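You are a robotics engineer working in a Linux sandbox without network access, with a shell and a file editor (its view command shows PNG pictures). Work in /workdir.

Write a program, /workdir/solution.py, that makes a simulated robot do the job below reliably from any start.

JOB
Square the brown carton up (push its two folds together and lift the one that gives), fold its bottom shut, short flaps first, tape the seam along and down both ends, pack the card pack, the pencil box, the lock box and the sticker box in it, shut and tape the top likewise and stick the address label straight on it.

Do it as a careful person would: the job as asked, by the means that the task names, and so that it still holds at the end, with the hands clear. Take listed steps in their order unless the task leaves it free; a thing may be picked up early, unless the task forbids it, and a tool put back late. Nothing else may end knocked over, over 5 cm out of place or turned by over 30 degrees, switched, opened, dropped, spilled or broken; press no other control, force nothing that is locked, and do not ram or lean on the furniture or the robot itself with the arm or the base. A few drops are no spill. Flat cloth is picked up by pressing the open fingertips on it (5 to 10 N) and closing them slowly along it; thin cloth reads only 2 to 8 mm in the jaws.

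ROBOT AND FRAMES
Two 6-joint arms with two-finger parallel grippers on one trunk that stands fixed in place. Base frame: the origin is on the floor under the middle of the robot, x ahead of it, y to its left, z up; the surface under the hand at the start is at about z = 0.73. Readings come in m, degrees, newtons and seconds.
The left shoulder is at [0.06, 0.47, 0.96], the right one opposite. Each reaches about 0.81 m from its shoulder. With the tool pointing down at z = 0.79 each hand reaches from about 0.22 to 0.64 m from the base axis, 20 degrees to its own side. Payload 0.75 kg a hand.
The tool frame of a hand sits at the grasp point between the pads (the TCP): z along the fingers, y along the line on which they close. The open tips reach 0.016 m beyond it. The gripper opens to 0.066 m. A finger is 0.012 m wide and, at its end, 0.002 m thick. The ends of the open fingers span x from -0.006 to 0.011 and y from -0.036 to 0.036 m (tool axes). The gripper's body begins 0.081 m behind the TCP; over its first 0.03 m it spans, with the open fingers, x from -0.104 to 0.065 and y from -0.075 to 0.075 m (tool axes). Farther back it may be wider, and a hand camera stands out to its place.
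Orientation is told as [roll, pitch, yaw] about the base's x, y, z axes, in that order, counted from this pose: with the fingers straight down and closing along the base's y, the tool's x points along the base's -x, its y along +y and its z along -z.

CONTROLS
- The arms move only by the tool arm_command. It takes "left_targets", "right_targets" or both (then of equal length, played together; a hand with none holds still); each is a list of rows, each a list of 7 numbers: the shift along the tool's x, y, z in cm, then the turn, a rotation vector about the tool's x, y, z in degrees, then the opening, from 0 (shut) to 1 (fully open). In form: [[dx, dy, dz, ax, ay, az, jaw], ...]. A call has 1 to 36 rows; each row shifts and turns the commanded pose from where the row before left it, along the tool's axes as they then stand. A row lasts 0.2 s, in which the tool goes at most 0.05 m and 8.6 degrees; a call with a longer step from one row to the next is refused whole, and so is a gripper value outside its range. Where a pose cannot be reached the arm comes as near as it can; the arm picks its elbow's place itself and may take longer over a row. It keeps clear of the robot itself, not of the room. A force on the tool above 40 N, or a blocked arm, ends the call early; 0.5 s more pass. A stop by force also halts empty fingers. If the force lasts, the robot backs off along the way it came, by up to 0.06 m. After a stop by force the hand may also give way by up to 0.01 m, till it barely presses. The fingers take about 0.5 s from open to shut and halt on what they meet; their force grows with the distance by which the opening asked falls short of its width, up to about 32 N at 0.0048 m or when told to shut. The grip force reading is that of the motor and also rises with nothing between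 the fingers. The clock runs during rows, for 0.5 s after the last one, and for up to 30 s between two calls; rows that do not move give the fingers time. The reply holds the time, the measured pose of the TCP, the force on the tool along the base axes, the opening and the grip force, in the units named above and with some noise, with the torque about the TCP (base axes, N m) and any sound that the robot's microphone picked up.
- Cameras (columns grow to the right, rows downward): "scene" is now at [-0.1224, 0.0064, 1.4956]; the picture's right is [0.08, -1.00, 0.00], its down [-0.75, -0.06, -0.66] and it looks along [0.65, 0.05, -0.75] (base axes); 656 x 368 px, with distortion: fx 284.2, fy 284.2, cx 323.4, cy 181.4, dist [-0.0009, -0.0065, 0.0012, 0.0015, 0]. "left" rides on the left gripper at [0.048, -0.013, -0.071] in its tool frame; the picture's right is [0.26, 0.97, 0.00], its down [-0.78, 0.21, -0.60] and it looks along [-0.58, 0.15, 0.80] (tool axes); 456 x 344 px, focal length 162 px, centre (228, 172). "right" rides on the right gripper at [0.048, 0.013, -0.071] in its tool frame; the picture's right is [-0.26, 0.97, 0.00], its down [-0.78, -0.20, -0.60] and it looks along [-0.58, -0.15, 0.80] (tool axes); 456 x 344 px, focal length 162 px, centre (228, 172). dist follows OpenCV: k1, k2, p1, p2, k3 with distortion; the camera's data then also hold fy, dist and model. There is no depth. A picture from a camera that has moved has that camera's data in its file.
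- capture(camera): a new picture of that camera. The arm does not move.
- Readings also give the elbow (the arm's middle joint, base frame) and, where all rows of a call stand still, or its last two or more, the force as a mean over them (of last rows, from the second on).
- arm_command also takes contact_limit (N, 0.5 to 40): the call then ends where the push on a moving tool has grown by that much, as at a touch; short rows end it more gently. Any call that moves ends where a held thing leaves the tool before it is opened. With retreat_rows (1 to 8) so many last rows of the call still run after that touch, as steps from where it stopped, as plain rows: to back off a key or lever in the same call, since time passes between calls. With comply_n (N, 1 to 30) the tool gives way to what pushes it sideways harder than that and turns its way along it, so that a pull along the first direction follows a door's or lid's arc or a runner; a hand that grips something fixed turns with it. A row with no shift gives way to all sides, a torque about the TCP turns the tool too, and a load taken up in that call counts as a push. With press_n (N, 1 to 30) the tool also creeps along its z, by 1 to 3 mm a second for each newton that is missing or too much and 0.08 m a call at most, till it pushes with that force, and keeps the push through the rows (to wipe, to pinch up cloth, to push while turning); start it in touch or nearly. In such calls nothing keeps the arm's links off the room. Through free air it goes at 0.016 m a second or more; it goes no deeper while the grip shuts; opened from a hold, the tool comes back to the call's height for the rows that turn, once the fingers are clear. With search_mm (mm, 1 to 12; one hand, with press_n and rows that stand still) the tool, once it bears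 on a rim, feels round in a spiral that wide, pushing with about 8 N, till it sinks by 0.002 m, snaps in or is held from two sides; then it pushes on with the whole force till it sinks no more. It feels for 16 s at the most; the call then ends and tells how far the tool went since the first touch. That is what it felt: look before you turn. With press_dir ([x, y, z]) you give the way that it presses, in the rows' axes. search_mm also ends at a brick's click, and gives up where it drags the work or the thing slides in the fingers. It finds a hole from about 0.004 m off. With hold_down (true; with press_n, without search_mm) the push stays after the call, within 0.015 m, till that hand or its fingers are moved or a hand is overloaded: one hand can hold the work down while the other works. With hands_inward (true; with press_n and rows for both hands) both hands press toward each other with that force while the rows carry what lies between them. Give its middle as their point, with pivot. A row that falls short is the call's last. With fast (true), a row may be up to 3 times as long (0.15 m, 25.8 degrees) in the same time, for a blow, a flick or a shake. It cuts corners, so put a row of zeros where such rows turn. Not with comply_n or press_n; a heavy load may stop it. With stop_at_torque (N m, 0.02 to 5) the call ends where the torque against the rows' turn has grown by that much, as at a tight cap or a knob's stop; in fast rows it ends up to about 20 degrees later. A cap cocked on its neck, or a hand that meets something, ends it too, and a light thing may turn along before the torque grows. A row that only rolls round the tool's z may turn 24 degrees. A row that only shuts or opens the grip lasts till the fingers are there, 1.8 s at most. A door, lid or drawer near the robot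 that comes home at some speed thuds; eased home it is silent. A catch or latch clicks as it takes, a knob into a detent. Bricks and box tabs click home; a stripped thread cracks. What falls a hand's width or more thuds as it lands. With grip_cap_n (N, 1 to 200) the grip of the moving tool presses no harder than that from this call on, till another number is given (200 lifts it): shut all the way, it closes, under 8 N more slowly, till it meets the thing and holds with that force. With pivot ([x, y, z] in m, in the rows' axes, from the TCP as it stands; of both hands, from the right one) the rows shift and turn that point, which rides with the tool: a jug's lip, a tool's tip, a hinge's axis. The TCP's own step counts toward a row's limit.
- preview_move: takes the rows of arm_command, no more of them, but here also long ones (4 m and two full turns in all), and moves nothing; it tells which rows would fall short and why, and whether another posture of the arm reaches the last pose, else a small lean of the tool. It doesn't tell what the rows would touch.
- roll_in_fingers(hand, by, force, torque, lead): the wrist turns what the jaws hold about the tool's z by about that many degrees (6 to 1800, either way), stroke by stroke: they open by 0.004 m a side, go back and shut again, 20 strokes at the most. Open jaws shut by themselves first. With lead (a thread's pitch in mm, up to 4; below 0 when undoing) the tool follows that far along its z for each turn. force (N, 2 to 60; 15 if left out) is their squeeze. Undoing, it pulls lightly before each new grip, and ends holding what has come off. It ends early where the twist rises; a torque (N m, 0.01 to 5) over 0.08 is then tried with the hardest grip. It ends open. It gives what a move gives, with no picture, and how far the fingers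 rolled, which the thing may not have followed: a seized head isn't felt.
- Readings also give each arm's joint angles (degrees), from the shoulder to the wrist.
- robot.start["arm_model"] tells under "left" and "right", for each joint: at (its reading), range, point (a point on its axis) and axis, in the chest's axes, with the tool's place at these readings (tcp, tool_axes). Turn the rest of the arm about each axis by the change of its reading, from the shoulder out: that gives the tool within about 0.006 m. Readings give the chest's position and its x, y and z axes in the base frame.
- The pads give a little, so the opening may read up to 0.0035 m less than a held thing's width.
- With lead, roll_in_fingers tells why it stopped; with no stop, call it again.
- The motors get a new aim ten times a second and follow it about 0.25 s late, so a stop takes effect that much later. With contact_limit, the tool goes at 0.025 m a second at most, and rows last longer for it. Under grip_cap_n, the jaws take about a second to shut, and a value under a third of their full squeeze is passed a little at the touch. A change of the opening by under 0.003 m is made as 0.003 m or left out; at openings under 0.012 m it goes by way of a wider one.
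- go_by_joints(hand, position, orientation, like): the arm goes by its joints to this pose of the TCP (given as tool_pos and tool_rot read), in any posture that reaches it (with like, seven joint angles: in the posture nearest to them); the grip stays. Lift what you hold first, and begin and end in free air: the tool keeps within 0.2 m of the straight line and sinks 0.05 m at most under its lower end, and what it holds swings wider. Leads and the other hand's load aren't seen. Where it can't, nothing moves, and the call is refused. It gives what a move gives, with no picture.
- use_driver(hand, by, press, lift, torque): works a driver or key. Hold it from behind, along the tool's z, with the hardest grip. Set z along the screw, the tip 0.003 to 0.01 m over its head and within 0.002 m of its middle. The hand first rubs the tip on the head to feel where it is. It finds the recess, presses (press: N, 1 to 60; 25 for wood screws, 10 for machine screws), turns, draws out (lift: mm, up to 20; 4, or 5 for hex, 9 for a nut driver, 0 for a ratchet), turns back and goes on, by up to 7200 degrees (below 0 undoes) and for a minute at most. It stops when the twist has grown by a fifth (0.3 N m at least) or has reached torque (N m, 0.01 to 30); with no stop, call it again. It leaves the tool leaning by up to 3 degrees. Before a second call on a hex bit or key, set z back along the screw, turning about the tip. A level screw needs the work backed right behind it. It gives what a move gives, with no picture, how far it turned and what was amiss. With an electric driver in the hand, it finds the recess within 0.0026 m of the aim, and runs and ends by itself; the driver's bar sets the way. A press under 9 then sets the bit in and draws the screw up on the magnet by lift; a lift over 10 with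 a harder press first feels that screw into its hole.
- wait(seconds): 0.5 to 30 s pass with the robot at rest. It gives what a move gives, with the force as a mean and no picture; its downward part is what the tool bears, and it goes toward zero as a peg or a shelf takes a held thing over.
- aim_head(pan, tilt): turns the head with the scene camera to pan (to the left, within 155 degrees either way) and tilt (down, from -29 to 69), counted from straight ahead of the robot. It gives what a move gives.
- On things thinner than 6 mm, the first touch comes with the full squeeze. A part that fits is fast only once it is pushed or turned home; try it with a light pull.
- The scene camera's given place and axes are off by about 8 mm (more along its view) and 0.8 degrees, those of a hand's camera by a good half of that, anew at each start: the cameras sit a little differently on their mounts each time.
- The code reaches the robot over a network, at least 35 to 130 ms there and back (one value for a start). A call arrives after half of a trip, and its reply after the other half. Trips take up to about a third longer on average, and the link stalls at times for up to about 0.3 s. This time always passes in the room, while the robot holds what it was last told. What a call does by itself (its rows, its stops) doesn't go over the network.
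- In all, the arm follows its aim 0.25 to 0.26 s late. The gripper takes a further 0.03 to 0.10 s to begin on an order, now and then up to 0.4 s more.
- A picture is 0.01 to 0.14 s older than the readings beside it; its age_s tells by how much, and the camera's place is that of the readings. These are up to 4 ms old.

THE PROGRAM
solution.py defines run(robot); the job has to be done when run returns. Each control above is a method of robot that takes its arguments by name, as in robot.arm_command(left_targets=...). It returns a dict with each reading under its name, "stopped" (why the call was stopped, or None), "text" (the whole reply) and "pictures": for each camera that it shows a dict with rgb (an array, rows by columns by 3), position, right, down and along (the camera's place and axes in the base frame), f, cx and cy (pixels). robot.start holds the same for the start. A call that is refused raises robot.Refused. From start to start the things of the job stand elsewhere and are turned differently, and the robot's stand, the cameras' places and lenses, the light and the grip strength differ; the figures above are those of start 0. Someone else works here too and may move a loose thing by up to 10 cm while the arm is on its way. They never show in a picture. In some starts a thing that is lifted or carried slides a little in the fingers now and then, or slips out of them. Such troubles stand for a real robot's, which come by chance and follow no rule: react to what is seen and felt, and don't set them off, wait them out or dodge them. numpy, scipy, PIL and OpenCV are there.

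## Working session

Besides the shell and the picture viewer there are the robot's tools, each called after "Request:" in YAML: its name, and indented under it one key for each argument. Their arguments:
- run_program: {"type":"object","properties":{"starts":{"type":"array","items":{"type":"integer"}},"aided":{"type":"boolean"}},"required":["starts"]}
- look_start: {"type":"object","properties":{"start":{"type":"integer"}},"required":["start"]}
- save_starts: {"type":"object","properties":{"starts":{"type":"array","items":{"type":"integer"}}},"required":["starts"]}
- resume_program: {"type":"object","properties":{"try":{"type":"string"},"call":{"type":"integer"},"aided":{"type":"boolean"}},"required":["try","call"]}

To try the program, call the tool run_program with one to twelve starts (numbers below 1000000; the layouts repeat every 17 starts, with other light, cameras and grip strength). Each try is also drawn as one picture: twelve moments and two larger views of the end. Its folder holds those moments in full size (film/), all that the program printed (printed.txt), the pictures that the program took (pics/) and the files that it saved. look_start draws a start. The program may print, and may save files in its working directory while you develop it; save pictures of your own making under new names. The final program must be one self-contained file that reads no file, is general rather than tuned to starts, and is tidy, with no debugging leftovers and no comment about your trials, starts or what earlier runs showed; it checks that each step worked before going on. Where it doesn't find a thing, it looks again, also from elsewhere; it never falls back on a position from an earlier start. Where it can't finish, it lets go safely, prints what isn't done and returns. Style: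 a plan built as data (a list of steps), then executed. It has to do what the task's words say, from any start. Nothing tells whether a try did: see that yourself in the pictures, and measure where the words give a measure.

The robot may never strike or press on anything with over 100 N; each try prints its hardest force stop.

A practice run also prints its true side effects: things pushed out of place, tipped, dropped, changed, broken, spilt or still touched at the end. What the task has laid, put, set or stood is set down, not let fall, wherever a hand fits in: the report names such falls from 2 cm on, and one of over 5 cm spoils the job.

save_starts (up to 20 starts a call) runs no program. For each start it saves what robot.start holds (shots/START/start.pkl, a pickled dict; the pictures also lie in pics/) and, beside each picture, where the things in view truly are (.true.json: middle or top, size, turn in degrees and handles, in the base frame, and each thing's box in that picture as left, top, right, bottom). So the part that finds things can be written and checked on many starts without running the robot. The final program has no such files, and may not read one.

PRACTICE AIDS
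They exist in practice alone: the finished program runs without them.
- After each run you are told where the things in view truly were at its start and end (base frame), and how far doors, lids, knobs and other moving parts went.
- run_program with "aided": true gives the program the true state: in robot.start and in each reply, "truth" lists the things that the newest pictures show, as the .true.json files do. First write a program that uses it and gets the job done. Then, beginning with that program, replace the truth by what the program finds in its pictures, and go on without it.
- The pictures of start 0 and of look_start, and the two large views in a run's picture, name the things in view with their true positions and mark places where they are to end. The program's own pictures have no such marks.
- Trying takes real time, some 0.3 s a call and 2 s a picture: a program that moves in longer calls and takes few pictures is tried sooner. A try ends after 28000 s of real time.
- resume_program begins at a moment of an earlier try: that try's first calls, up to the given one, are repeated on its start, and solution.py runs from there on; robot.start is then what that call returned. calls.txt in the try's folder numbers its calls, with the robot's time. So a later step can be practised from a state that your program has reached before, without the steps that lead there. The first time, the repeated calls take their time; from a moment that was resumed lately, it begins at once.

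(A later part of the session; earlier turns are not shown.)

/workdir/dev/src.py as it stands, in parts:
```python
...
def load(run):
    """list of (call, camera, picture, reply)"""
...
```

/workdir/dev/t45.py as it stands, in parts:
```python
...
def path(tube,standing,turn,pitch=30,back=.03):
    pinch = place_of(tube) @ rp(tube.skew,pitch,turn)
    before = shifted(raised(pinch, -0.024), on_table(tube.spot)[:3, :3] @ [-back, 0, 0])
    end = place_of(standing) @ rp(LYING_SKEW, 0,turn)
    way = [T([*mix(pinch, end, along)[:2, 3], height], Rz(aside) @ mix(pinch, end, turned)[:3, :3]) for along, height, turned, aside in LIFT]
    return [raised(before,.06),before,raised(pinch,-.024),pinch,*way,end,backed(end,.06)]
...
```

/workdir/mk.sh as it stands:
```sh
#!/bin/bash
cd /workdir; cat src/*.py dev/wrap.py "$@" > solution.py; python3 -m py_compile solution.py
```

View /workdir/v/ends150.png

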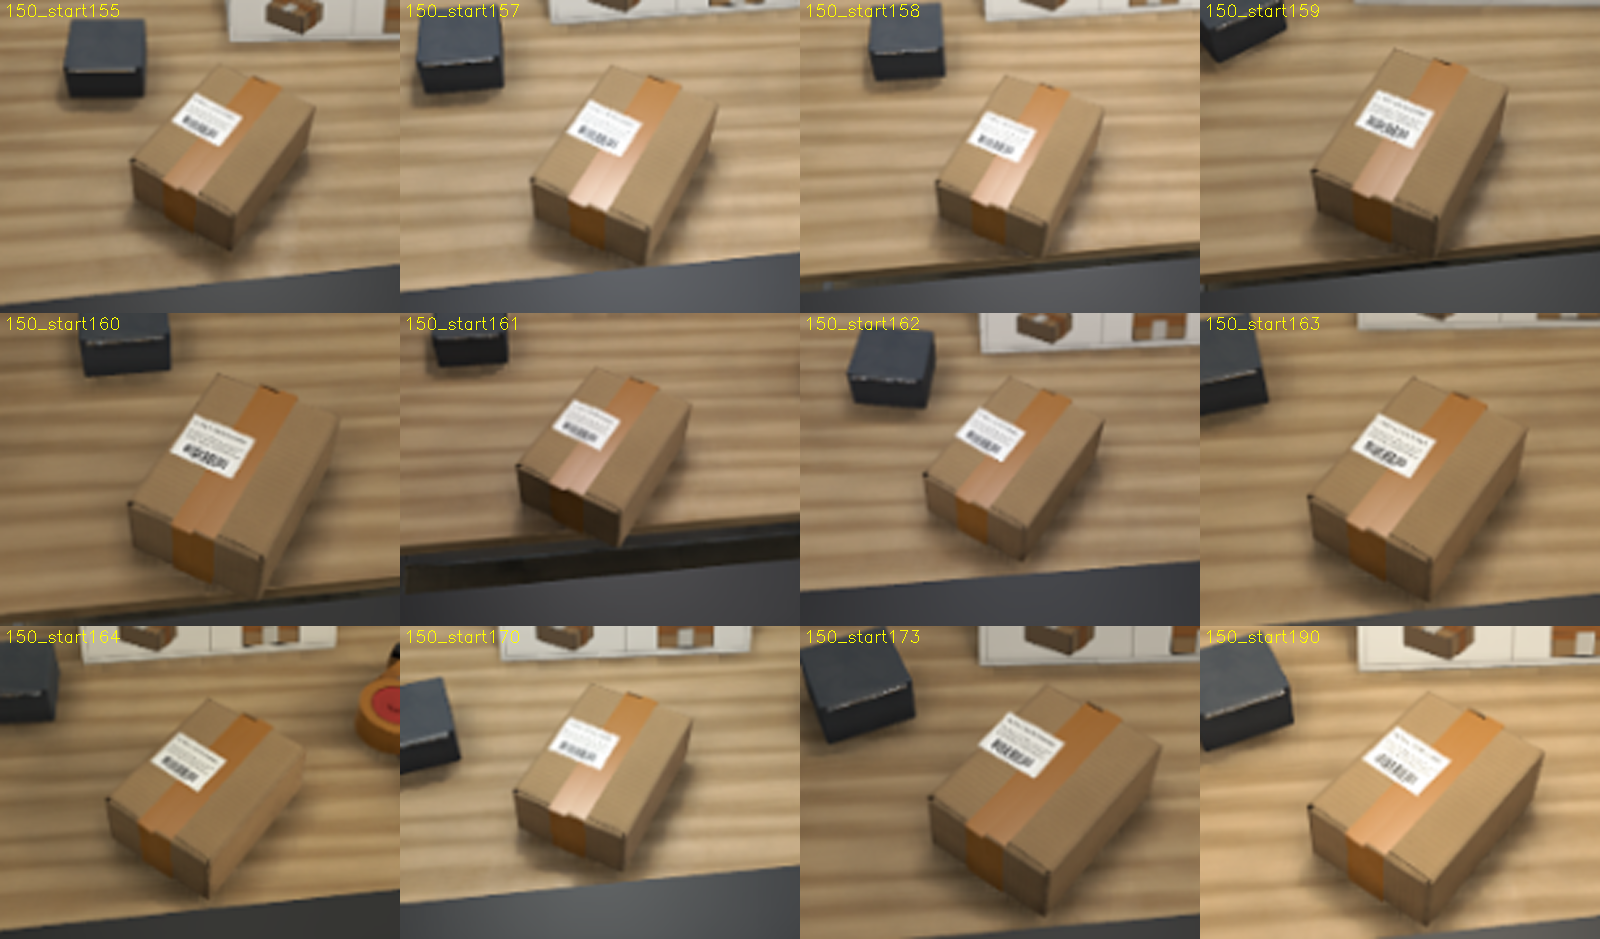

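View /workdir/v/far150.png

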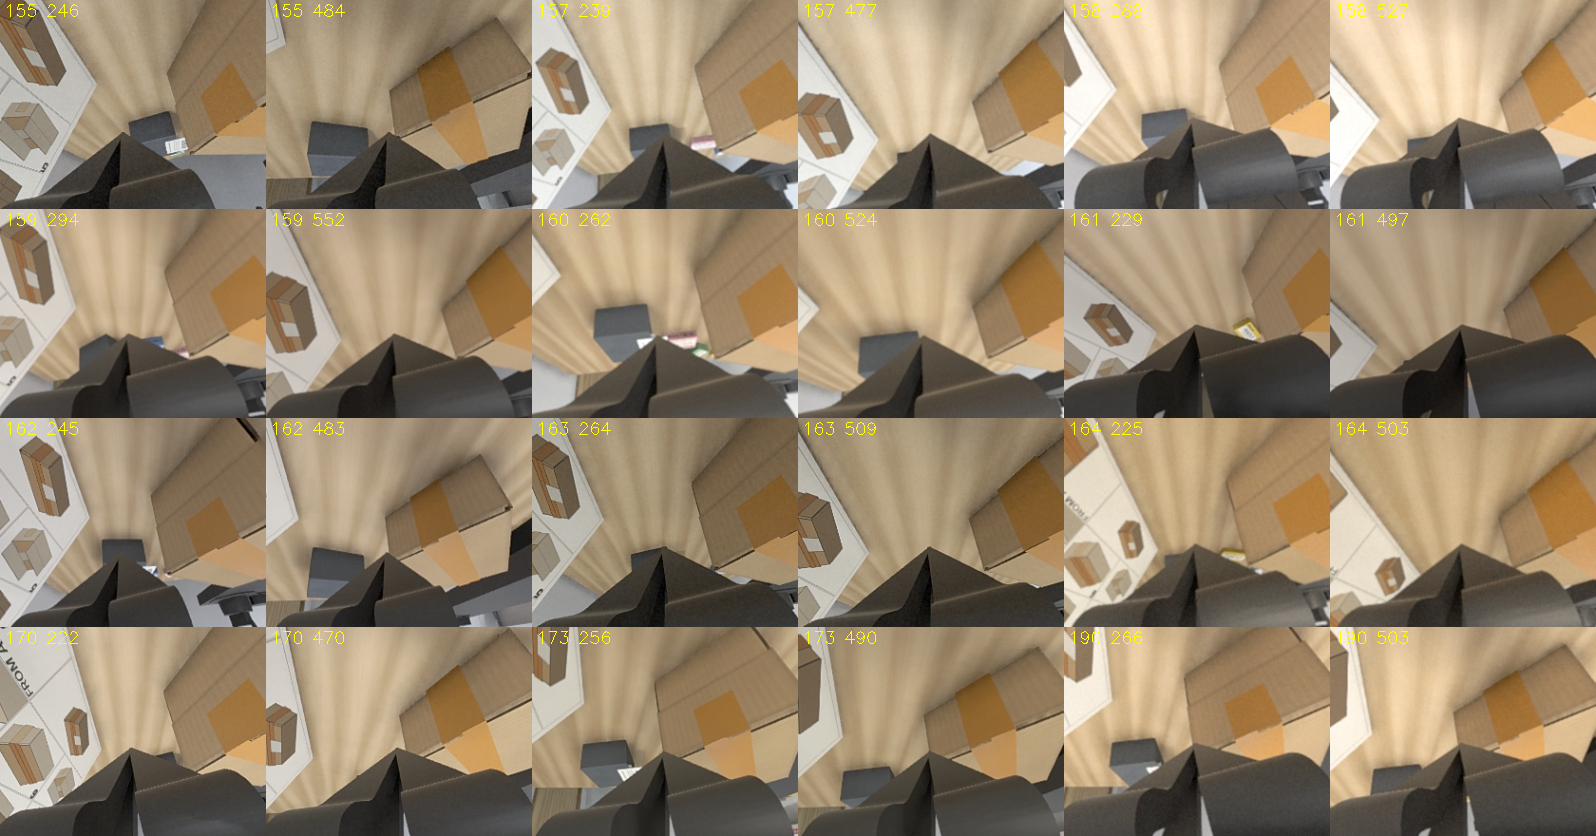

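```bash
cd /workdir && for s in 173 190; do echo == $s; grep -n -i "stop\|force" runs/150_start$s/calls.txt | cut -c1-260 | head -12; done; head -3 runs/150_start173/calls.txt | cut -c1-260; ls runs/150_start173/film; ls runs/150_start173/pics | grep png | tr '\n' ' '
```

```text
== 173
== 190
1 1.1 s aim_head
2 3.4 s arm_command
3 4.2 s go_by_joints
00_0s.png
01_83s.png
02_166s.png
03_296s.png
04_448s.png
05_509s.png
06_581s.png
07_682s.png
08_766s.png
09_778s.png
10_877s.png
11_920s.png
000_left.png 000_right.png 000_scene.png 005_scene.png 007_left.png 008_right.png 011_left.png 012_right.png 016_left.png 017_right.png 021_left.png 022_right.png 025_left.png 026_right.png 029_left.png 030_right.png 033_scene.png 034_scene.png 035_left.png 037_left.png 055_scene.png 056_left.png 063_scene.png 064_left.png 065_scene.png 066_left.png 069_left.png 084_scene.png 085_left.png 086_right.png 096_scene.png 097_left.png 098_right.png 101_scene.png 125_scene.png 126_left.png 127_right.png 129_scene.png 138_scene.png 139_left.png 140_right.png 142_scene.png 174_scene.png 179_scene.png 180_right.png 182_right.png 193_right.png 194_scene.png 195_scene.png 206_right.png 207_scene.png 208_scene.png 251_right.png 254_scene.png 255_left.png 256_right.png 258_scene.png 259_scene.png 260_left.png 261_right.png 263_scene.png 274_scene.png 275_left.png 276_right.png 280_scene.png 286_scene.png 287_left.png 288_right.png 289_scene.png 290_left.png 291_scene.png 292_left.png 294_left.png 302_scene.png 303_right.png 310_left.png 311_scene.png 312_left.png 313_scene.png 314_left.png 316_left.png 325_scene.png 326_right.png 335_left.png 336_scene.png 337_left.png 338_scene.png 339_left.png 341_left.png 349_scene.png 350_right.png 358_left.png 359_scene.png 360_left.png 361_scene.png 362_left.png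 364_left.png 373_scene.png 374_right.png 383_left.png 385_scene.png 415_scene.png 420_scene.png 421_right.png 423_right.png 434_right.png 435_scene.png 436_scene.png 446_right.png 447_scene.png 448_scene.png 485_right.png 488_scene.png 489_left.png 490_right.png 492_scene.png 494_left.png 501_scene.png 502_right.png 512_scene.png 513_left.png 514_right.png 523_scene.png 524_left.png 525_right.png 
```

View /workdir/runs/150_start173/film.png

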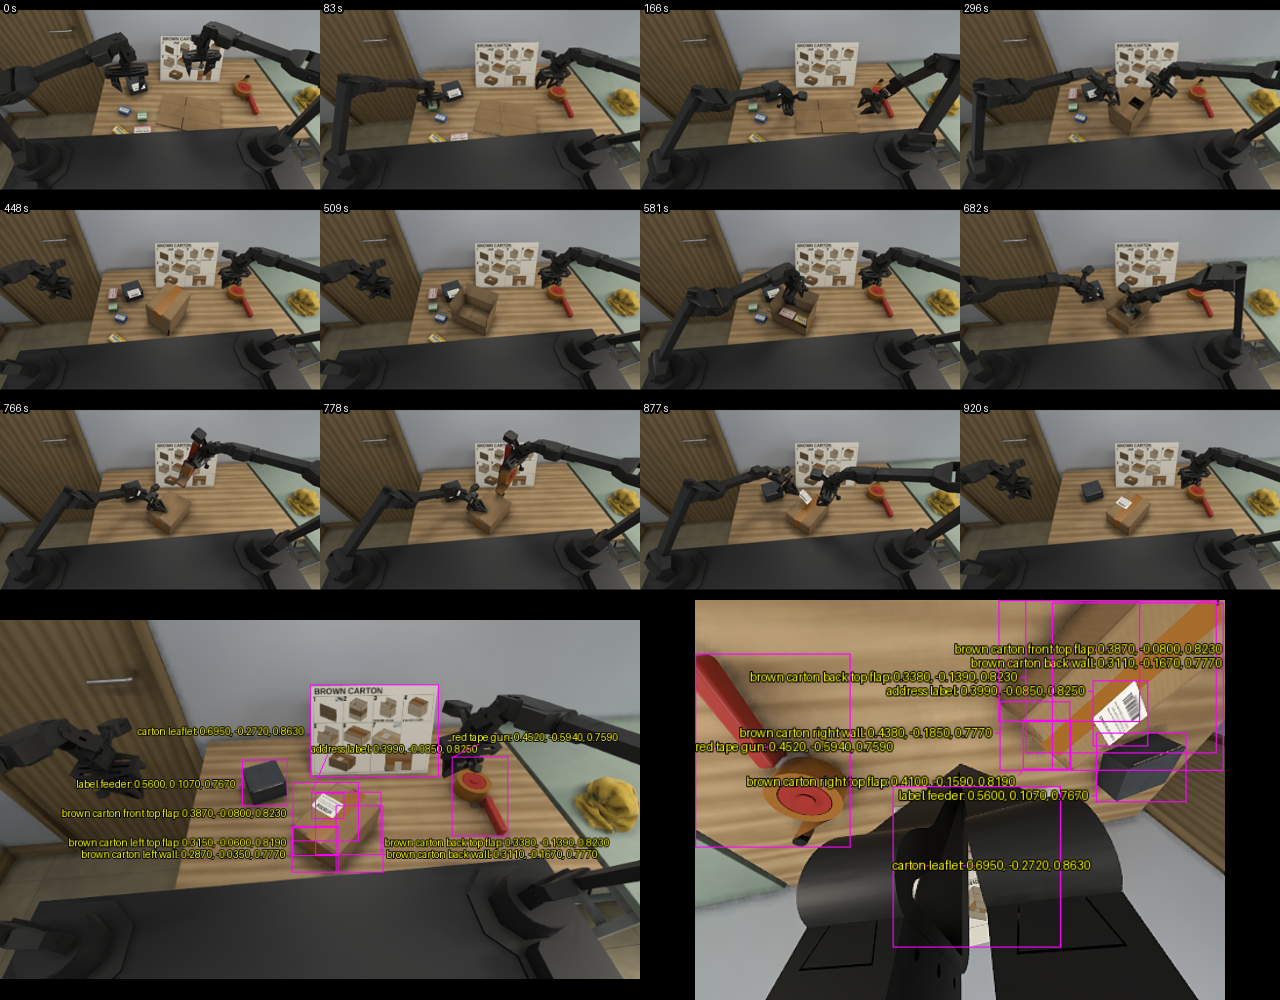

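```bash
cd /workdir && cat > dev/inside.py <<'EOF'
import sys,glob,cv2,numpy as np
runs=sorted(glob.glob('runs/'+sys.argv[1]),key=lambda r:int(r.split('start')[1]))
tiles=[]
for r in runs:
    fs=sorted(glob.glob(r+'/pics/*.png'))
    num=lambda f:int(f.split('/')[-1].split('_')[0]); cam=lambda f:f.split('_')[-1][:-4]
    hits=[i for i in range(len(fs)-2) if cam(fs[i])=='left' and cam(fs[i+1])=='scene' and num(fs[i+2])-num(fs[i+1])>20 and 300<num(fs[i])<460]
    print(r,[fs[i].split('/')[-1] for i in hits])
    if not hits: continue
    f=fs[hits[0]]
    c=cv2.imread(f)[20:260,60:400]
    c=np.clip((c/255.)**0.7*255,0,255).astype('uint8')
    c=cv2.resize(c,(400,282))
    cv2.putText(c,r.split('start')[1]+' '+f.split('/')[-1][:3],(4,16),0,.55,(0,255,255),1)
    tiles.append(c)
while len(tiles)%4: tiles.append(tiles[0]*0)
cv2.imwrite('v/a.png',np.vstack([np.hstack(tiles[i:i+4]) for i in range(0,len(tiles),4)]))
EOF
python3 dev/inside.py '150_*'; cat runs/150_start173/printed.txt; grep -n "STOP" runs/149_start156/log.txt | head -5 | cut -c1-200
```

```text
runs/150_start155 ['382_left.png']
runs/150_start157 ['373_left.png']
runs/150_start158 ['421_left.png']
runs/150_start159 ['444_left.png']
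runs/150_start160 ['416_left.png']
runs/150_start161 ['369_left.png']
runs/150_start162 ['374_left.png']
runs/150_start163 ['401_left.png']
runs/150_start164 ['394_left.png']
runs/150_start170 ['357_left.png']
runs/150_start173 ['383_left.png']
runs/150_start190 ['391_left.png']
The job is done.
98:   STOP stopped in row 29 (right hand): the arm was blocked (hand on something outside); the commanded pose is now the
```

View /workdir/v/a.png

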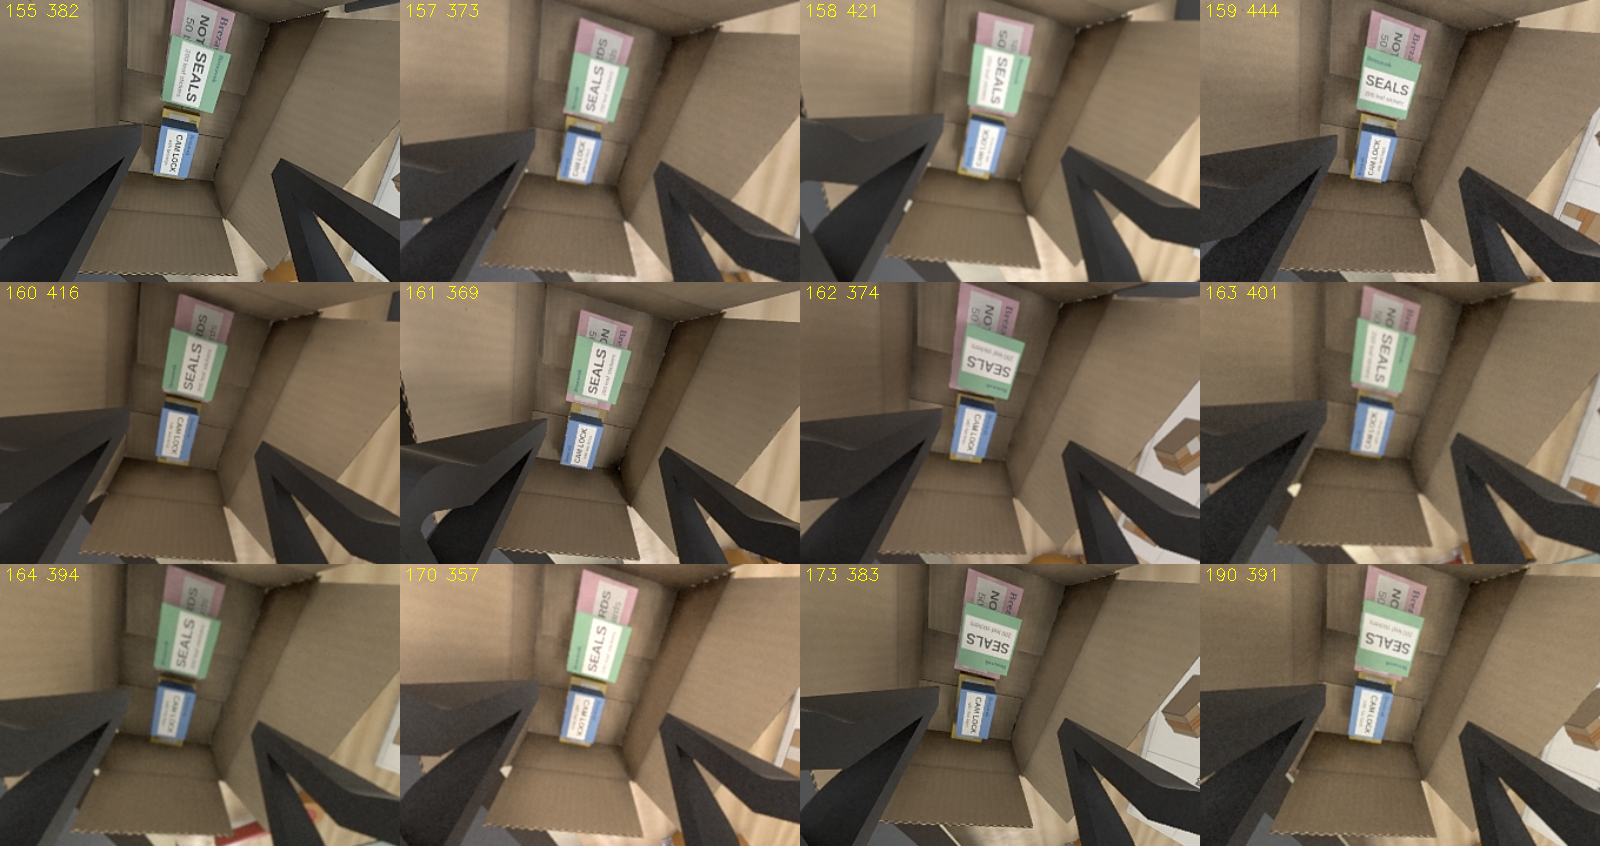

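```bash
cd /workdir
grep -n -i "open(\|pickle\|truth\|imwrite\|\.save\|debug\|todo\|start [0-9]\|trial\|earlier run\|import " dev/final_150.py | cut -c1-170; grep -n "print(" dev/final_150.py | cut -c1-170; cat go.sh dev/b2.py; ./go.sh "$(cat dev/b2.py)"
```

```text
5:import itertools
6:from collections import namedtuple
7:from contextlib import suppress
8:from dataclasses import dataclass
9:from functools import cached_property, partial
11:import cv2
12:import numpy as np
13:from scipy.ndimage import gaussian_filter1d, maximum_filter1d
14:from scipy.spatial.distance import cdist
15:from scipy.spatial.transform import Rotation
2567:            print(f"Trouble in the step '{PLAN[at].name}': {trouble}")
2589:    print("Not done: " + "; ".join(step.name for step in undone) if undone else "The job is done.")
#!/bin/bash
cd /workdir; echo "$1" > /tmp/opt.py; ./mk.sh /tmp/opt.py
_press=Roller.press
def press(s,station,force):
    out=sys.stdout; sys.stdout=io.StringIO(); n=len(s.hands.heard)
    try: _press(s,station,force)
    finally: txt=sys.stdout.getvalue(); sys.stdout=out
    tr=''; heard=s.hands.heard[n:].strip()
    if TRUTH==True or TRUTH=='rip' and (heard or s.force()>HARDEST_ROLLING-1):
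        LOG.capture(camera='scene')
        if 'red tape gun' in LOG.fresh: tr=gun_state(JOB[0]).split(' H')[0]+' c '+f0(spot_of(true_place(JOB[0]))*[1000,1000,1])
    print(f"#{LOG.n} {'FTN'[int(s.face.normal[1])+1]}{station*1000:.0f} ask {force:.1f} f {s.force():.1f} g {s.hands.gap('right')*1000:.1f} est {f0(s.middle()*1000)} {tr} {heard}", *[l for l in txt.split('\n') if 'STOP' in l or 'SHORT' in l])
Roller.press=press; TRUTH='rip'
```

Request:
run_program:
  starts: [173]
  aided: true

```text
start 173: the program ran to its end; ended at 926 s after 556 calls; force stops 2, the hardest at 40 N; side effects: none; picture: runs/151_start173/film.png
truly, at the start (base frame, m): card pack middle [0.226, 0.067, 0.742], turned 90.0 degrees; brown carton inside top [0.321, -0.129, 0.808], turned -107.0 degrees; pencil box middle [0.23, 0.187, 0.739], turned -130.0 degrees; lock box middle [0.367, 0.175, 0.746], turned -114.0 degrees; sticker box middle [0.324, 0.07, 0.744], turned -90.0 degrees; address label middle [0.509, 0.091, 0.806], turned -72.0 degrees; brown carton back wall middle [0.314, -0.284, 0.741], turned to 178.0 degrees (shut 90.0, open 0.0); brown carton left wall middle [0.368, -0.112, 0.738], turned to 2.0 degrees (shut 90.0, open 0.0); brown carton left top flap middle [0.445, -0.136, 0.738], turned to 0.0 degrees (shut 90.0, open 0.0); brown carton back top flap middle [0.394, -0.309, 0.741], turned to 0.0 degrees (shut 90.0, open 0.0); brown carton front top flap middle [0.439, -0.166, 0.732], turned to 0.0 degrees (shut 90.0, open 0.0); brown carton left bottom flap middle [0.292, -0.088, 0.738], turned to 0.0 degrees (shut 90.0, open 0.0); brown carton back bottom flap middle [0.234, -0.259, 0.741], turned to 0.0 degrees (shut 90.0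, open 0.0); brown carton front bottom flap middle [0.279, -0.116, 0.732], turned to 0.0 degrees (shut 90.0, open 0.0); carton leaflet middle [0.695, -0.272, 0.863], turned -94.0 degrees; label feeder middle [0.56, 0.107, 0.767], turned -72.0 degrees
truly, at the end (base frame, m): brown carton middle [0.41, -0.051, 0.777], turned -44.0 degrees; address label middle [0.38, -0.084, 0.825], turned -134.0 degrees; brown carton right top flap middle [0.408, -0.157, 0.819], turned to 90.0 degrees (shut 90.0, open 0.0); brown carton back top flap middle [0.335, -0.139, 0.823], turned to 90.2 degrees (shut 90.0, open 0.0); brown carton back wall middle [0.309, -0.166, 0.777], turned to 92.6 degrees (shut 90.0, open 0.0); brown carton right wall middle [0.437, -0.182, 0.777], turned to 87.4 degrees (shut 90.0, open 0.0); brown carton front top flap middle [0.384, -0.078, 0.823], turned to 90.3 degrees (shut 90.0, open 0.0); brown carton left top flap middle [0.311, -0.06, 0.819], turned to 90.0 degrees (shut 90.0, open 0.0); red tape gun middle [0.454, -0.594, 0.759], turned -5.0 degrees; brown carton left wall middle [0.282, -0.035, 0.777], turned to 87.4 degrees (shut 90.0, open 0.0); carton leaflet middle [0.695, -0.272, 0.863], turned -94.0 degrees; label feeder middle [0.56, 0.107, 0.767], turned -72.0 degrees
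truly, parts that move: brown carton back wall turns from 90 (shut) to 0 (open) degrees: 178 at the start, 45 to 178 on the way, 92.6 at the end; brown carton left wall turns from 90 (shut) to 0 (open) degrees: 2 at the start, 2 to 135 on the way, 87.4 at the end; brown carton left top flap turns from 90 (shut) to 0 (open) degrees: 0 at the start, -0.5 to 111.5 on the way, 90 at the end; brown carton back top flap turns from 90 (shut) to 0 (open) degrees: 0 at the start, -56.5 to 90.3 on the way, 90.2 at the end; brown carton front top flap turns from 90 (shut) to 0 (open) degrees: 0 at the start, -62.1 to 90.4 on the way, 90.3 at the end; brown carton left bottom flap turns from 90 (shut) to 0 (open) degrees: 0 at the start, -1.2 to 112.3 on the way, 89.7 at the end; brown carton back bottom flap turns from 90 (shut) to 0 (open) degrees: 0 at the start, -12.3 to 90.3 on the way, 90 at the end; brown carton front bottom flap turns from 90 (shut) to 0 (open) degrees: 0 at the start, -12.1 to 90.3 on the way, 90 at the end
```

```bash
cd /workdir && cp dev/final_150.py solution.py && grep -n -B5 -A3 "STOP" runs/151_start173/log.txt | cut -c1-330; tail -2 runs/151_start173/log.txt | cut -c1-200
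```

```text
39-#65 127s set_down:grip l 549,248,748 e 3,2,7 F -3,4,10 g 64.8 | 
40-#66 129s put_down:move l 549,246,795 e -1,1,-6 F 1,-1,-4 g 65.5 | 
41-#67 134s put_down:travel l 347,359,994 e 0,-1,0 F 5,-1,2 g 65.5 | 
42-== 67 [3] bring the flat carton into reach
43-#71 143s slide_flat:travel l 310,-38,793 e -3,-1,1 F -5,9,1 g 65.5 | r 313,-305,792 e -2,-1,-0 F 1,-0,2 g 66.0 | 
44:   STOP stopped in row 10 (right hand): the force on the tool passed its limit at 40 N (the readings are from after th
45:   STOP stopped in row 4 (right hand): the force on the tool passed its limit at 40 N (the readings are from after the
46-#73 147s slide_flat:move l 302,-42,756 e 0,0,0 F 3,-8,3 g 65.3 | r 339,-309,760 e 0,0,0 F 6,0,0 g 65.8 | 
47-Trouble in the step 'bring the flat carton into reach': a move was stopped by a force
48-   TRUE at trouble LW=2
The job is done.
real 1121
```

```bash
cd /workdir && sed -n 42,66p runs/151_start173/log.txt | cut -c1-420; sed -n 135,200p src/50_hands.py; grep -n "def pressing" -A14 src/*.py; grep -h "slide_flat:" runs/149_start1{45,53}/log.txt | cut -c1-200
```

```text
== 67 [3] bring the flat carton into reach
#71 143s slide_flat:travel l 310,-38,793 e -3,-1,1 F -5,9,1 g 65.5 | r 313,-305,792 e -2,-1,-0 F 1,-0,2 g 66.0 | 
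   STOP stopped in row 10 (right hand): the force on the tool passed its limit at 40 N (the readings are from after th
   STOP stopped in row 4 (right hand): the force on the tool passed its limit at 40 N (the readings are from after the
#73 147s slide_flat:move l 302,-42,756 e 0,0,0 F 3,-8,3 g 65.3 | r 339,-309,760 e 0,0,0 F 6,0,0 g 65.8 | 
Trouble in the step 'bring the flat carton into reach': a move was stopped by a force
   TRUE at trouble LW=2
#75 149s come_clear:move l 302,-41,756 e 0,0,0 F 3,-7,2 g 65.3 | r 338,-309,760 e -1,0,0 F -0,0,3 g 66.0 | 
#76 151s come_clear:move l 302,-40,810 e -1,2,-6 F -1,-0,-3 g 65.5 | r 331,-308,819 e -7,1,-0 F 0,-2,-4 g 66.0 | 
#77 154s come_clear:travel l 351,362,994 e 5,2,0 F 4,-2,1 g 65.5 | 
#79 157s come_clear:travel r 342,-359,995 e -5,1,1 F 1,0,-4 g 66.0 | 
   TRUE recovered LW=2
== 81 [3] bring the flat carton into reach
== 84 [4] square the carton up
#85 166s square_up:travel l 395,-9,790 e 0,2,2 F -6,9,2 g 46.5 | r 319,-418,786 e -2,0,-2 F 0,0,2 g 46.0 | 
#87 168s square_up:move l 396,-12,758 e 1,-1,2 F -1,1,2 g 46.5 | r 318,-419,755 e -3,-0,-2 F -3,1,2 g 46.0 | 
#88 168s square_up:settle l 395,-10,755 e 0,0,-1 F 2,-2,2 g 46.5 | r 321,-419,755 e 1,-1,-1 F -2,-0,-2 g 46.0 | 
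#89 170s feel_table:move l 396,-10,749 e 1,0,7 F -9,13,12 g 45.5 | r 321,-420,750 e 1,-1,-2 F -3,1,4 g 46.0 | 
#90 171s feel_table:move l 396,-11,749 e 1,0,7 F -8,13,11 g 45.7 | r 321,-420,749 e 1,-1,-1 F -5,-1,7 g 45.5 | 
#91 171s feel_table:move l 396,-11,749 e 1,0,7 F -8,12,11 g 45.7 | r 322,-420,748 e 1,-1,1 F -6,-4,16 g 45.0 | 
#92 172s feel_table:move l 396,-11,749 e 1,0,6 F -8,12,10 g 45.7 | r 322,-420,748 e 1,-2,3 F -9,-5,26 g 45.0 | 
#93 173s close_in:move l 395,-11,749 e 0,0,-0 F 4,-4,-1 g 46.7 | r 322,-420,749 e 1,-1,1 F -4,-3,7 g 45.0 | 
#94 175s close_in:move l 378,-47,750 e 8,6,0 F -5,14,4 g 46.5 | 
#95 176s squeeze:move l 380,-43,750 e 20,14,2 F 0,8,4 g 46.5 | r 324,-418,750 e 5,-11,-3 F -0,-10,-5 g 46.0 | 
#96 178s squeeze:move l 388,-39,749 e 32,23,1 F 6,7,8 g 46.7 | r 323,-408,778 e 2,-17,-4 F -2,-17,-2 g 46.0 | 
    def orders(self, hand, poses):
        """The poses to command so that the hand truly follows these."""
        before, heading, load, out = joints_for(hand, self.aim[hand])[0], self.heading[hand], self.load[hand], []
        for pose in poses:
            joints, spare = joints_for(hand, pose)
            if spare < -6 or np.abs(joints - before).max() > 200:
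                raise Trouble(f"the {hand} arm cannot reach {pose[:3, 3].round(3)} that way")
            heading = np.clip(heading + (joints - before) / 0.3, -1, 1)
            bearing = (JOINT_GIVE + JOINT_FLEX) * joint_torques(hand, joints, load.weight * Z, load.middle)
            bearing += JOINT_SAG * joint_torques(hand, joints, Z, -0.1 * Z)
            extra = JOINT_LAG * heading + bearing + self.trim[hand] - self.offsets[hand]
            out.append(pose_at(hand, joints + extra))
            before = joints
        self.heading[hand] = heading
        return out

    def play(self, paths, jaws=None, jolts=0, **options):
        """Runs one pose a row for each hand; a jaw is one value or one a row. False if more force stops came than the jolts allowed."""
        count = max(map(len, paths.values()))
        padded = lambda values: list(values) + [values[-1]] * (count - len(values))
        jaws = {hand: padded(np.atleast_1d((jaws or {}).get(hand, self.jaw[hand]))) for hand in paths}
        orders = {hand: self.orders(hand, padded(poses)) for hand, poses in paths.items()}
        done = 0
        while done < count:
            rows, last, source = {hand: [] for hand in paths}, dict(self.sent), []
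            for k in range(done, count):
                parts = max(rows_between(last[hand], orders[hand][k], 0.049, 8.5) for hand in paths)
                if source and len(source) + parts > 36:
                    break
                for hand in paths:
                    start = last[hand]
                    for share in shares(parts):
                        pose = mix(start, orders[hand][k], share)
                        change, last[hand] = inv(last[hand]) @ pose, pose
                        rows[hand].append([*map(float, change[:3, 3] * 100), *map(float, rotv(change[:3, :3])), float(jaws[hand][k])])
                source += [k] * parts
            reply = self.call("arm_command", **{hand + "_targets": rows[hand] for hand in paths}, **options)
            self.sent, done = last, source[-1] + 1
            self.jaw.update({hand: jaws[hand][done - 1] for hand in paths})
            short = [key.split()[0] for key in reply if "out of reach" in key]
            for hand in paths if reply["stopped"] or short else ():
                self.halted(hand)
            for hand in set(SIDE) - set(paths) if reply["stopped"] else ():
                self.push_again(hand, overloaded=hand in reply["stopped"].split(":")[0])
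            if short:
                raise Trouble(f"the {short[0]} arm fell short of its aim")
            jolts -= bool(reply["stopped"]) and "held thing left" not in reply["stopped"]
            if jolts < 0:
                return False
            for hand in paths:
                if reply["stopped"] and hand in reply["stopped"].split(":")[0] and self.load[hand].weight:
                    self.load[hand] = NO_LOAD
                    raise Slipped(f"what the {hand} hand carried has slipped out of its fingers")
            if reply["stopped"]:
                done = source[int(reply["stopped"].split("row ")[1].split()[0].strip(":")) - 1]
        self.aim.update({hand: poses[-1] for hand, poses in paths.items()})
        return True

    def move(self, ways, jaws=None, step=0.035, turn=7.0, hold=0, **options):
        """Straight lines through the poses; the hands keep in step from pose to pose."""
        ways = {hand: [way] if isinstance(way, np.ndarray) else list(way) for hand, way in ways.items()}
        paths = {hand: [self.aim[hand]] for hand in ways}
        for k in range(max(map(len, ways.values()))):
            goals = {hand: way[min(k, len(way) - 1)] for hand, way in ways.items()}
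            count = max(rows_between(paths[hand][-1], goal, step, turn) for hand, goal in goals.items())
            for hand, goal in goals.items():
src/20_arm.py:63:def pressing(hand, pose, push, on_tool=(0, 0, 0.016)):
src/20_arm.py-64-    """The aim that keeps the soft arm at this pose while it pushes with this force."""
src/20_arm.py-65-    joints, spare = joints_for(hand, pose)
src/20_arm.py-66-    if spare < -3:
src/20_arm.py-67-        return pose
src/20_arm.py-68-    return pose_at(hand, joints + (JOINT_GIVE + JOINT_FLEX) * joint_torques(hand, joints, push, on_tool))
src/20_arm.py-69-
src/20_arm.py-70-
src/20_arm.py-71-def finger_points(jaw):
src/20_arm.py-72-    half = jaw * WIDE_OPEN / 2
src/20_arm.py-73-    return np.array([[x * (0.006 + 0.28 * back), side * (half + 0.003 + 0.27 * back), 0.016 - back]
src/20_arm.py-74-                     for back in np.linspace(0, 0.072, 5) for x in (-1, 1) for side in (-1, 1)])
src/20_arm.py-75-
src/20_arm.py-76-
src/20_arm.py-77-def hand_points(pose, jaw):
#63 124s slide_flat:travel l 364,-30,791 e -4,0,-1 F -7,11,1 g 65.7 | r 350,-294,789 e -2,3,-3 F 0,0,1 g 66.1 | 
#64 128s slide_flat:move l 271,-7,755 e 12,-6,14 F 7,-9,8 g 66.1 | r 358,-263,759 e 12,-3,7 F 0,-8,15 g 66.1 | 
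#65 129s slide_flat:move l 269,-5,800 e -3,2,-7 F -0,-0,-3 g 65.7 | r 352,-261,806 e 0,1,-1 F -1,0,-4 g 66.1 | 
#66 132s slide_flat:travel l 348,360,993 e 1,-0,-1 F 4,-1,1 g 65.7 | r 345,-362,995 e -2,-2,2 F 5,2,1 g 66.1 | 
#47 101s slide_flat:travel l 391,45,792 e 3,1,-0 F -5,7,1 g 66.0 | r 315,-149,793 e -2,0,1 F -2,-4,2 g 66.0 | 
#48 106s slide_flat:move l 268,-27,760 e 32,5,18 F 2,13,18 g 63.8 | r 337,-232,760 e 12,3,11 F 5,2,10 g 66.0 | 
#49 108s slide_flat:move l 249,-33,800 e -0,3,-7 F 0,0,-4 g 66.0 | r 329,-224,805 e -1,2,-2 F 0,0,-3 g 66.0 | 
#50 113s slide_flat:travel l 347,361,992 e 0,1,-2 F 5,-2,2 g 66.0 | r 346,-362,992 e -1,-1,-2 F 3,2,-0 g 66.0 | 
```

```bash
cd /workdir && python3 - <<'EOF'
import sys; sys.path.insert(0,'/workdir/dev')
from src import *
L=[x for x in pickle.load(open('runs/151_start173/log.pkl','rb')) if x[0]!='joints']
for i in range(70,76):
    n,k,r=L[i]
    print(i,n,{a:b for a,b in r.items() if a in('stopped','right_tool_pos','right_ft_force','right_tool_rot','right_joint angles','left_ft_force')})
    if r.get('stopped'): print(r.get('text','')[:900])
    if k and 'right_targets' in k: print(np.round(np.array(k['right_targets'])[:,:6],2))
EOF
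ls runs/151_start173/pics | grep png | sed -n 22,34p | tr '\n' ' '; python3 - <<'EOF'
import pickle
print(sorted(pickle.load(open('/workdir/runs/151_start173/marks.pkl','rb')))[:8])
EOF
cat rs.sh
```

```text
70 capture {'stopped': None}
71 arm_command {'stopped': None, 'left_ft_force': [-4.7, 9.2, 0.8], 'right_tool_pos': [0.3095, -0.307, 0.7914], 'right_tool_rot': [-1.7, 1.5, -19.0], 'right_ft_force': [1.2, -0.2, 1.6], 'right_joint angles': [33.0, 14.4, 0.0, 130.3, 0.3, 37.6, 51.7]}
[[-0.11  0.3   4.14  1.97  2.87  6.52]
 [ 0.18  0.53  3.6   2.07  1.54  5.26]
 [ 0.54  0.55  3.54  2.21  1.19  4.93]
 [ 0.89  0.48  3.47  2.26  0.85  4.62]
 [ 1.21  0.31  3.37  2.24  0.54  4.34]
 [ 1.47  0.07  3.24  2.16  0.29  4.1 ]
 [ 0.    0.    0.    0.    0.   -0.  ]
 [ 0.    0.    0.    0.    0.    0.  ]
 [ 0.    0.    0.    0.    0.    0.  ]
 [ 0.    0.    0.    0.    0.    0.  ]
 [ 0.    0.    0.    0.    0.    0.  ]
 [ 0.    0.    0.    0.    0.    0.  ]
 [ 0.    0.    0.    0.    0.    0.  ]
 [ 0.    0.    0.    0.    0.    0.  ]]
72 arm_command {'stopped': 'stopped in row 10 (right hand): the force on the tool passed its limit at 40 N (the readings are from after the stop); the commanded pose is now the measured one', 'left_ft_force': [1.2, -2.4, 3.8], 'right_tool_pos': [0.3145, -0.3093, 0.7596], 'right_tool_rot': [-2.3, 2.7, -14.8], 'right_ft_force': [4.2, -0.4, 2.0], 'right_joint angles': [32.0, 21.0, 0.0, 129.0, 0.7, 33.6, 46.2]}
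t: 145.3
left_tool_pos: [0.304, -0.0358, 0.7546]
left_tool_rot: [-0.8, 1.0, -107.4]
left_ft_force: [1.2, -2.4, 3.8]
left_moment: [-0.1, -0.17, 0.18]
left_finger_gap: 0.065
left_grip_force: 0.2
left_joint angles: [64.3, 58.7, 0.0, 52.9, -0.2, 69.6, -43.1]
left_elbow: [0.1851, 0.2111, 1.0648]
right_tool_pos: [0.3145, -0.3093, 0.7596]
right_tool_rot: [-2.3, 2.7, -14.8]
right_ft_force: [4.2, -0.4, 2.0]
right_moment: [0.09, -0.02, 0.03]
right_finger_gap: 0.0658
right_grip_force: 0.0
right_joint angles: [32.0, 21.0, 0.0, 129.0, 0.7, 33.6, 46.2]
right_elbow: [0.1978, -0.3838, 1.219]
left joints allow a turn about the tool's z of: [130.0, -220.0]
right joints allow a turn about the tool's z of: [130.0, -220.0]
chest position: [-0.0, 0.0002, 0.96]
chest axes: [[1.0, 0.0001, 0.0001], [-0.0001, 1.0, -0.0001], [-0.0001, 0.0001, 1.0]]
head pan, tilt: [-6.0, 50.0]
stops so far: 1, the hardest at 40 N

[[ 0.05 -0.07  0.68  0.16  0.12  0.01]
 [ 0.04 -0.07  0.68  0.16  0.12  0.01]
 [ 0.04 -0.06  0.68  0.16  0.12  0.01]
 [ 0.04 -0.06  0.68  0.16  0.12  0.  ]
 [ 0.04 -0.06  0.68  0.16  0.12  0.  ]
 [ 0.04 -0.06  0.68  0.16  0.12  0.  ]
 [-1.31  0.54 -0.39 -0.94 -0.8  -1.57]
 [-0.61  0.06 -0.1  -0.15 -0.19 -1.35]
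 [-0.83  0.05 -0.02  0.01  0.05 -2.79]
 [-0.84  0.06 -0.02 -0.02  0.02 -2.79]
 [-0.84  0.06 -0.02 -0.02  0.02 -2.79]
 [-0.84  0.05 -0.02 -0.02  0.01 -2.79]
 [-0.84  0.05 -0.02 -0.02  0.01 -2.79]]
73 arm_command {'stopped': 'stopped in row 4 (right hand): the force on the tool passed its limit at 40 N (the readings are from after the stop); the commanded pose is now the measured one', 'left_ft_force': [3.0, -8.2, 2.8], 'right_tool_pos': [0.3348, -0.3108, 0.7592], 'right_tool_rot': [-1.4, 2.2, -7.0], 'right_ft_force': [5.5, 0.5, 0.3], 'right_joint angles': [29.9, 22.5, 0.0, 126.0, 0.5, 34.2, 36.5]}
t: 146.6
left_tool_pos: [0.2987, -0.0418, 0.7544]
left_tool_rot: [-0.5, 0.8, -100.1]
left_ft_force: [3.0, -8.2, 2.8]
left_moment: [0.09, -0.11, 0.2]
left_finger_gap: 0.0653
left_grip_force: 0.1
left_joint angles: [65.0, 59.2, 0.0, 52.0, -0.1, 69.7, -35.1]
left_elbow: [0.1819, 0.209, 1.063]
right_tool_pos: [0.3348, -0.3108, 0.7592]
right_tool_rot: [-1.4, 2.2, -7.0]
right_ft_force: [5.5, 0.5, 0.3]
right_moment: [-0.01, 0.0, 0.0]
right_finger_gap: 0.0658
right_grip_force: 0.0
right_joint angles: [29.9, 22.5, 0.0, 126.0, 0.5, 34.2, 36.5]
right_elbow: [0.207, -0.3851, 1.214]
left joints allow a turn about the tool's z of: [140.0, -210.0]
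right joints allow a turn about the tool's z of: [140.0, -210.0]
chest position: [-0.0, 0.0002, 0.96]
chest axes: [[1.0, 0.0, 0.0001], [0.0, 1.0, -0.0001], [-0.0001, 0.0001, 1.0]]
head pan, tilt: [-6.0, 50.0]
stops so far: 2, the hardest at 40 N
stopped in ro
[[-2.5   0.13  0.71 -0.44 -0.81 -4.22]
 [-0.84  0.06 -0.02 -0.02  0.02 -2.79]
 [-0.84  0.05 -0.02 -0.02  0.01 -2.79]
 [-0.84  0.05 -0.02 -0.02  0.01 -2.79]]
74 capture {'stopped': None}
75 arm_command {'stopped': None, 'left_ft_force': [2.7, -6.8, 2.1], 'right_tool_pos': [0.3339, -0.3104, 0.7593], 'right_tool_rot': [-1.4, 2.1, -6.9], 'right_ft_force': [-0.1, 0.5, 2.9], 'right_joint angles': [30.1, 22.4, 0.0, 126.1, 0.3, 34.1, 36.7]}
[[0. 0. 0. 0. 0. 0.]
 [0. 0. 0. 0. 0. 0.]
 [0. 0. 0. 0. 0. 0.]]
056_left.png 063_scene.png 064_left.png 065_scene.png 066_left.png 069_left.png 084_scene.png 085_left.png 086_right.png 091_scene.png 099_scene.png 100_scene.png 101_left.png [0, 25, 67, 81, 84, 110, 123, 131]
#!/bin/bash
# rs.sh "RUN:CALL RUN:CALL ..." [python lines] : build solution.py with the jobs of those step marks; prints the calls to resume from
cd /workdir; echo "$2" > /tmp/opt.py; ./mk.sh /tmp/opt.py
python3 - <<PY
import pickle,base64,glob,io,sys
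import solution as S
out=[]
for e in "$1".split():
    run,n=e.split(':'); n=int(n); d=glob.glob('runs/'+run)[0]; M=pickle.load(open(d+'/marks.pkl','rb'))
    job=S.Unpick(io.BytesIO(M[n])).load()[0]; first=min(M)
    L=[i for i in pickle.load(open(d+'/log.pkl','rb')) if i[0] not in('joints','start')]
    t=[r['t'] for _,_,r in L[:n-first] if 't' in r]; t=t[-1] if t else job.hands.reading['t']
    print(d,n,'t',t); out.append((t,base64.b64encode(M[n]).decode(),[list(r['pictures']['scene']['position']) for _,_,r in L if 'scene' in r['pictures']][-1]))
open('solution.py','a').write('\nINIT=%r\n'%out)
PY
```

```bash
cd /workdir && cmp solution.py runs/150_start155/solution.py && echo "solution.py is the file of run 150"
```

```text
solution.py is the file of run 150
```

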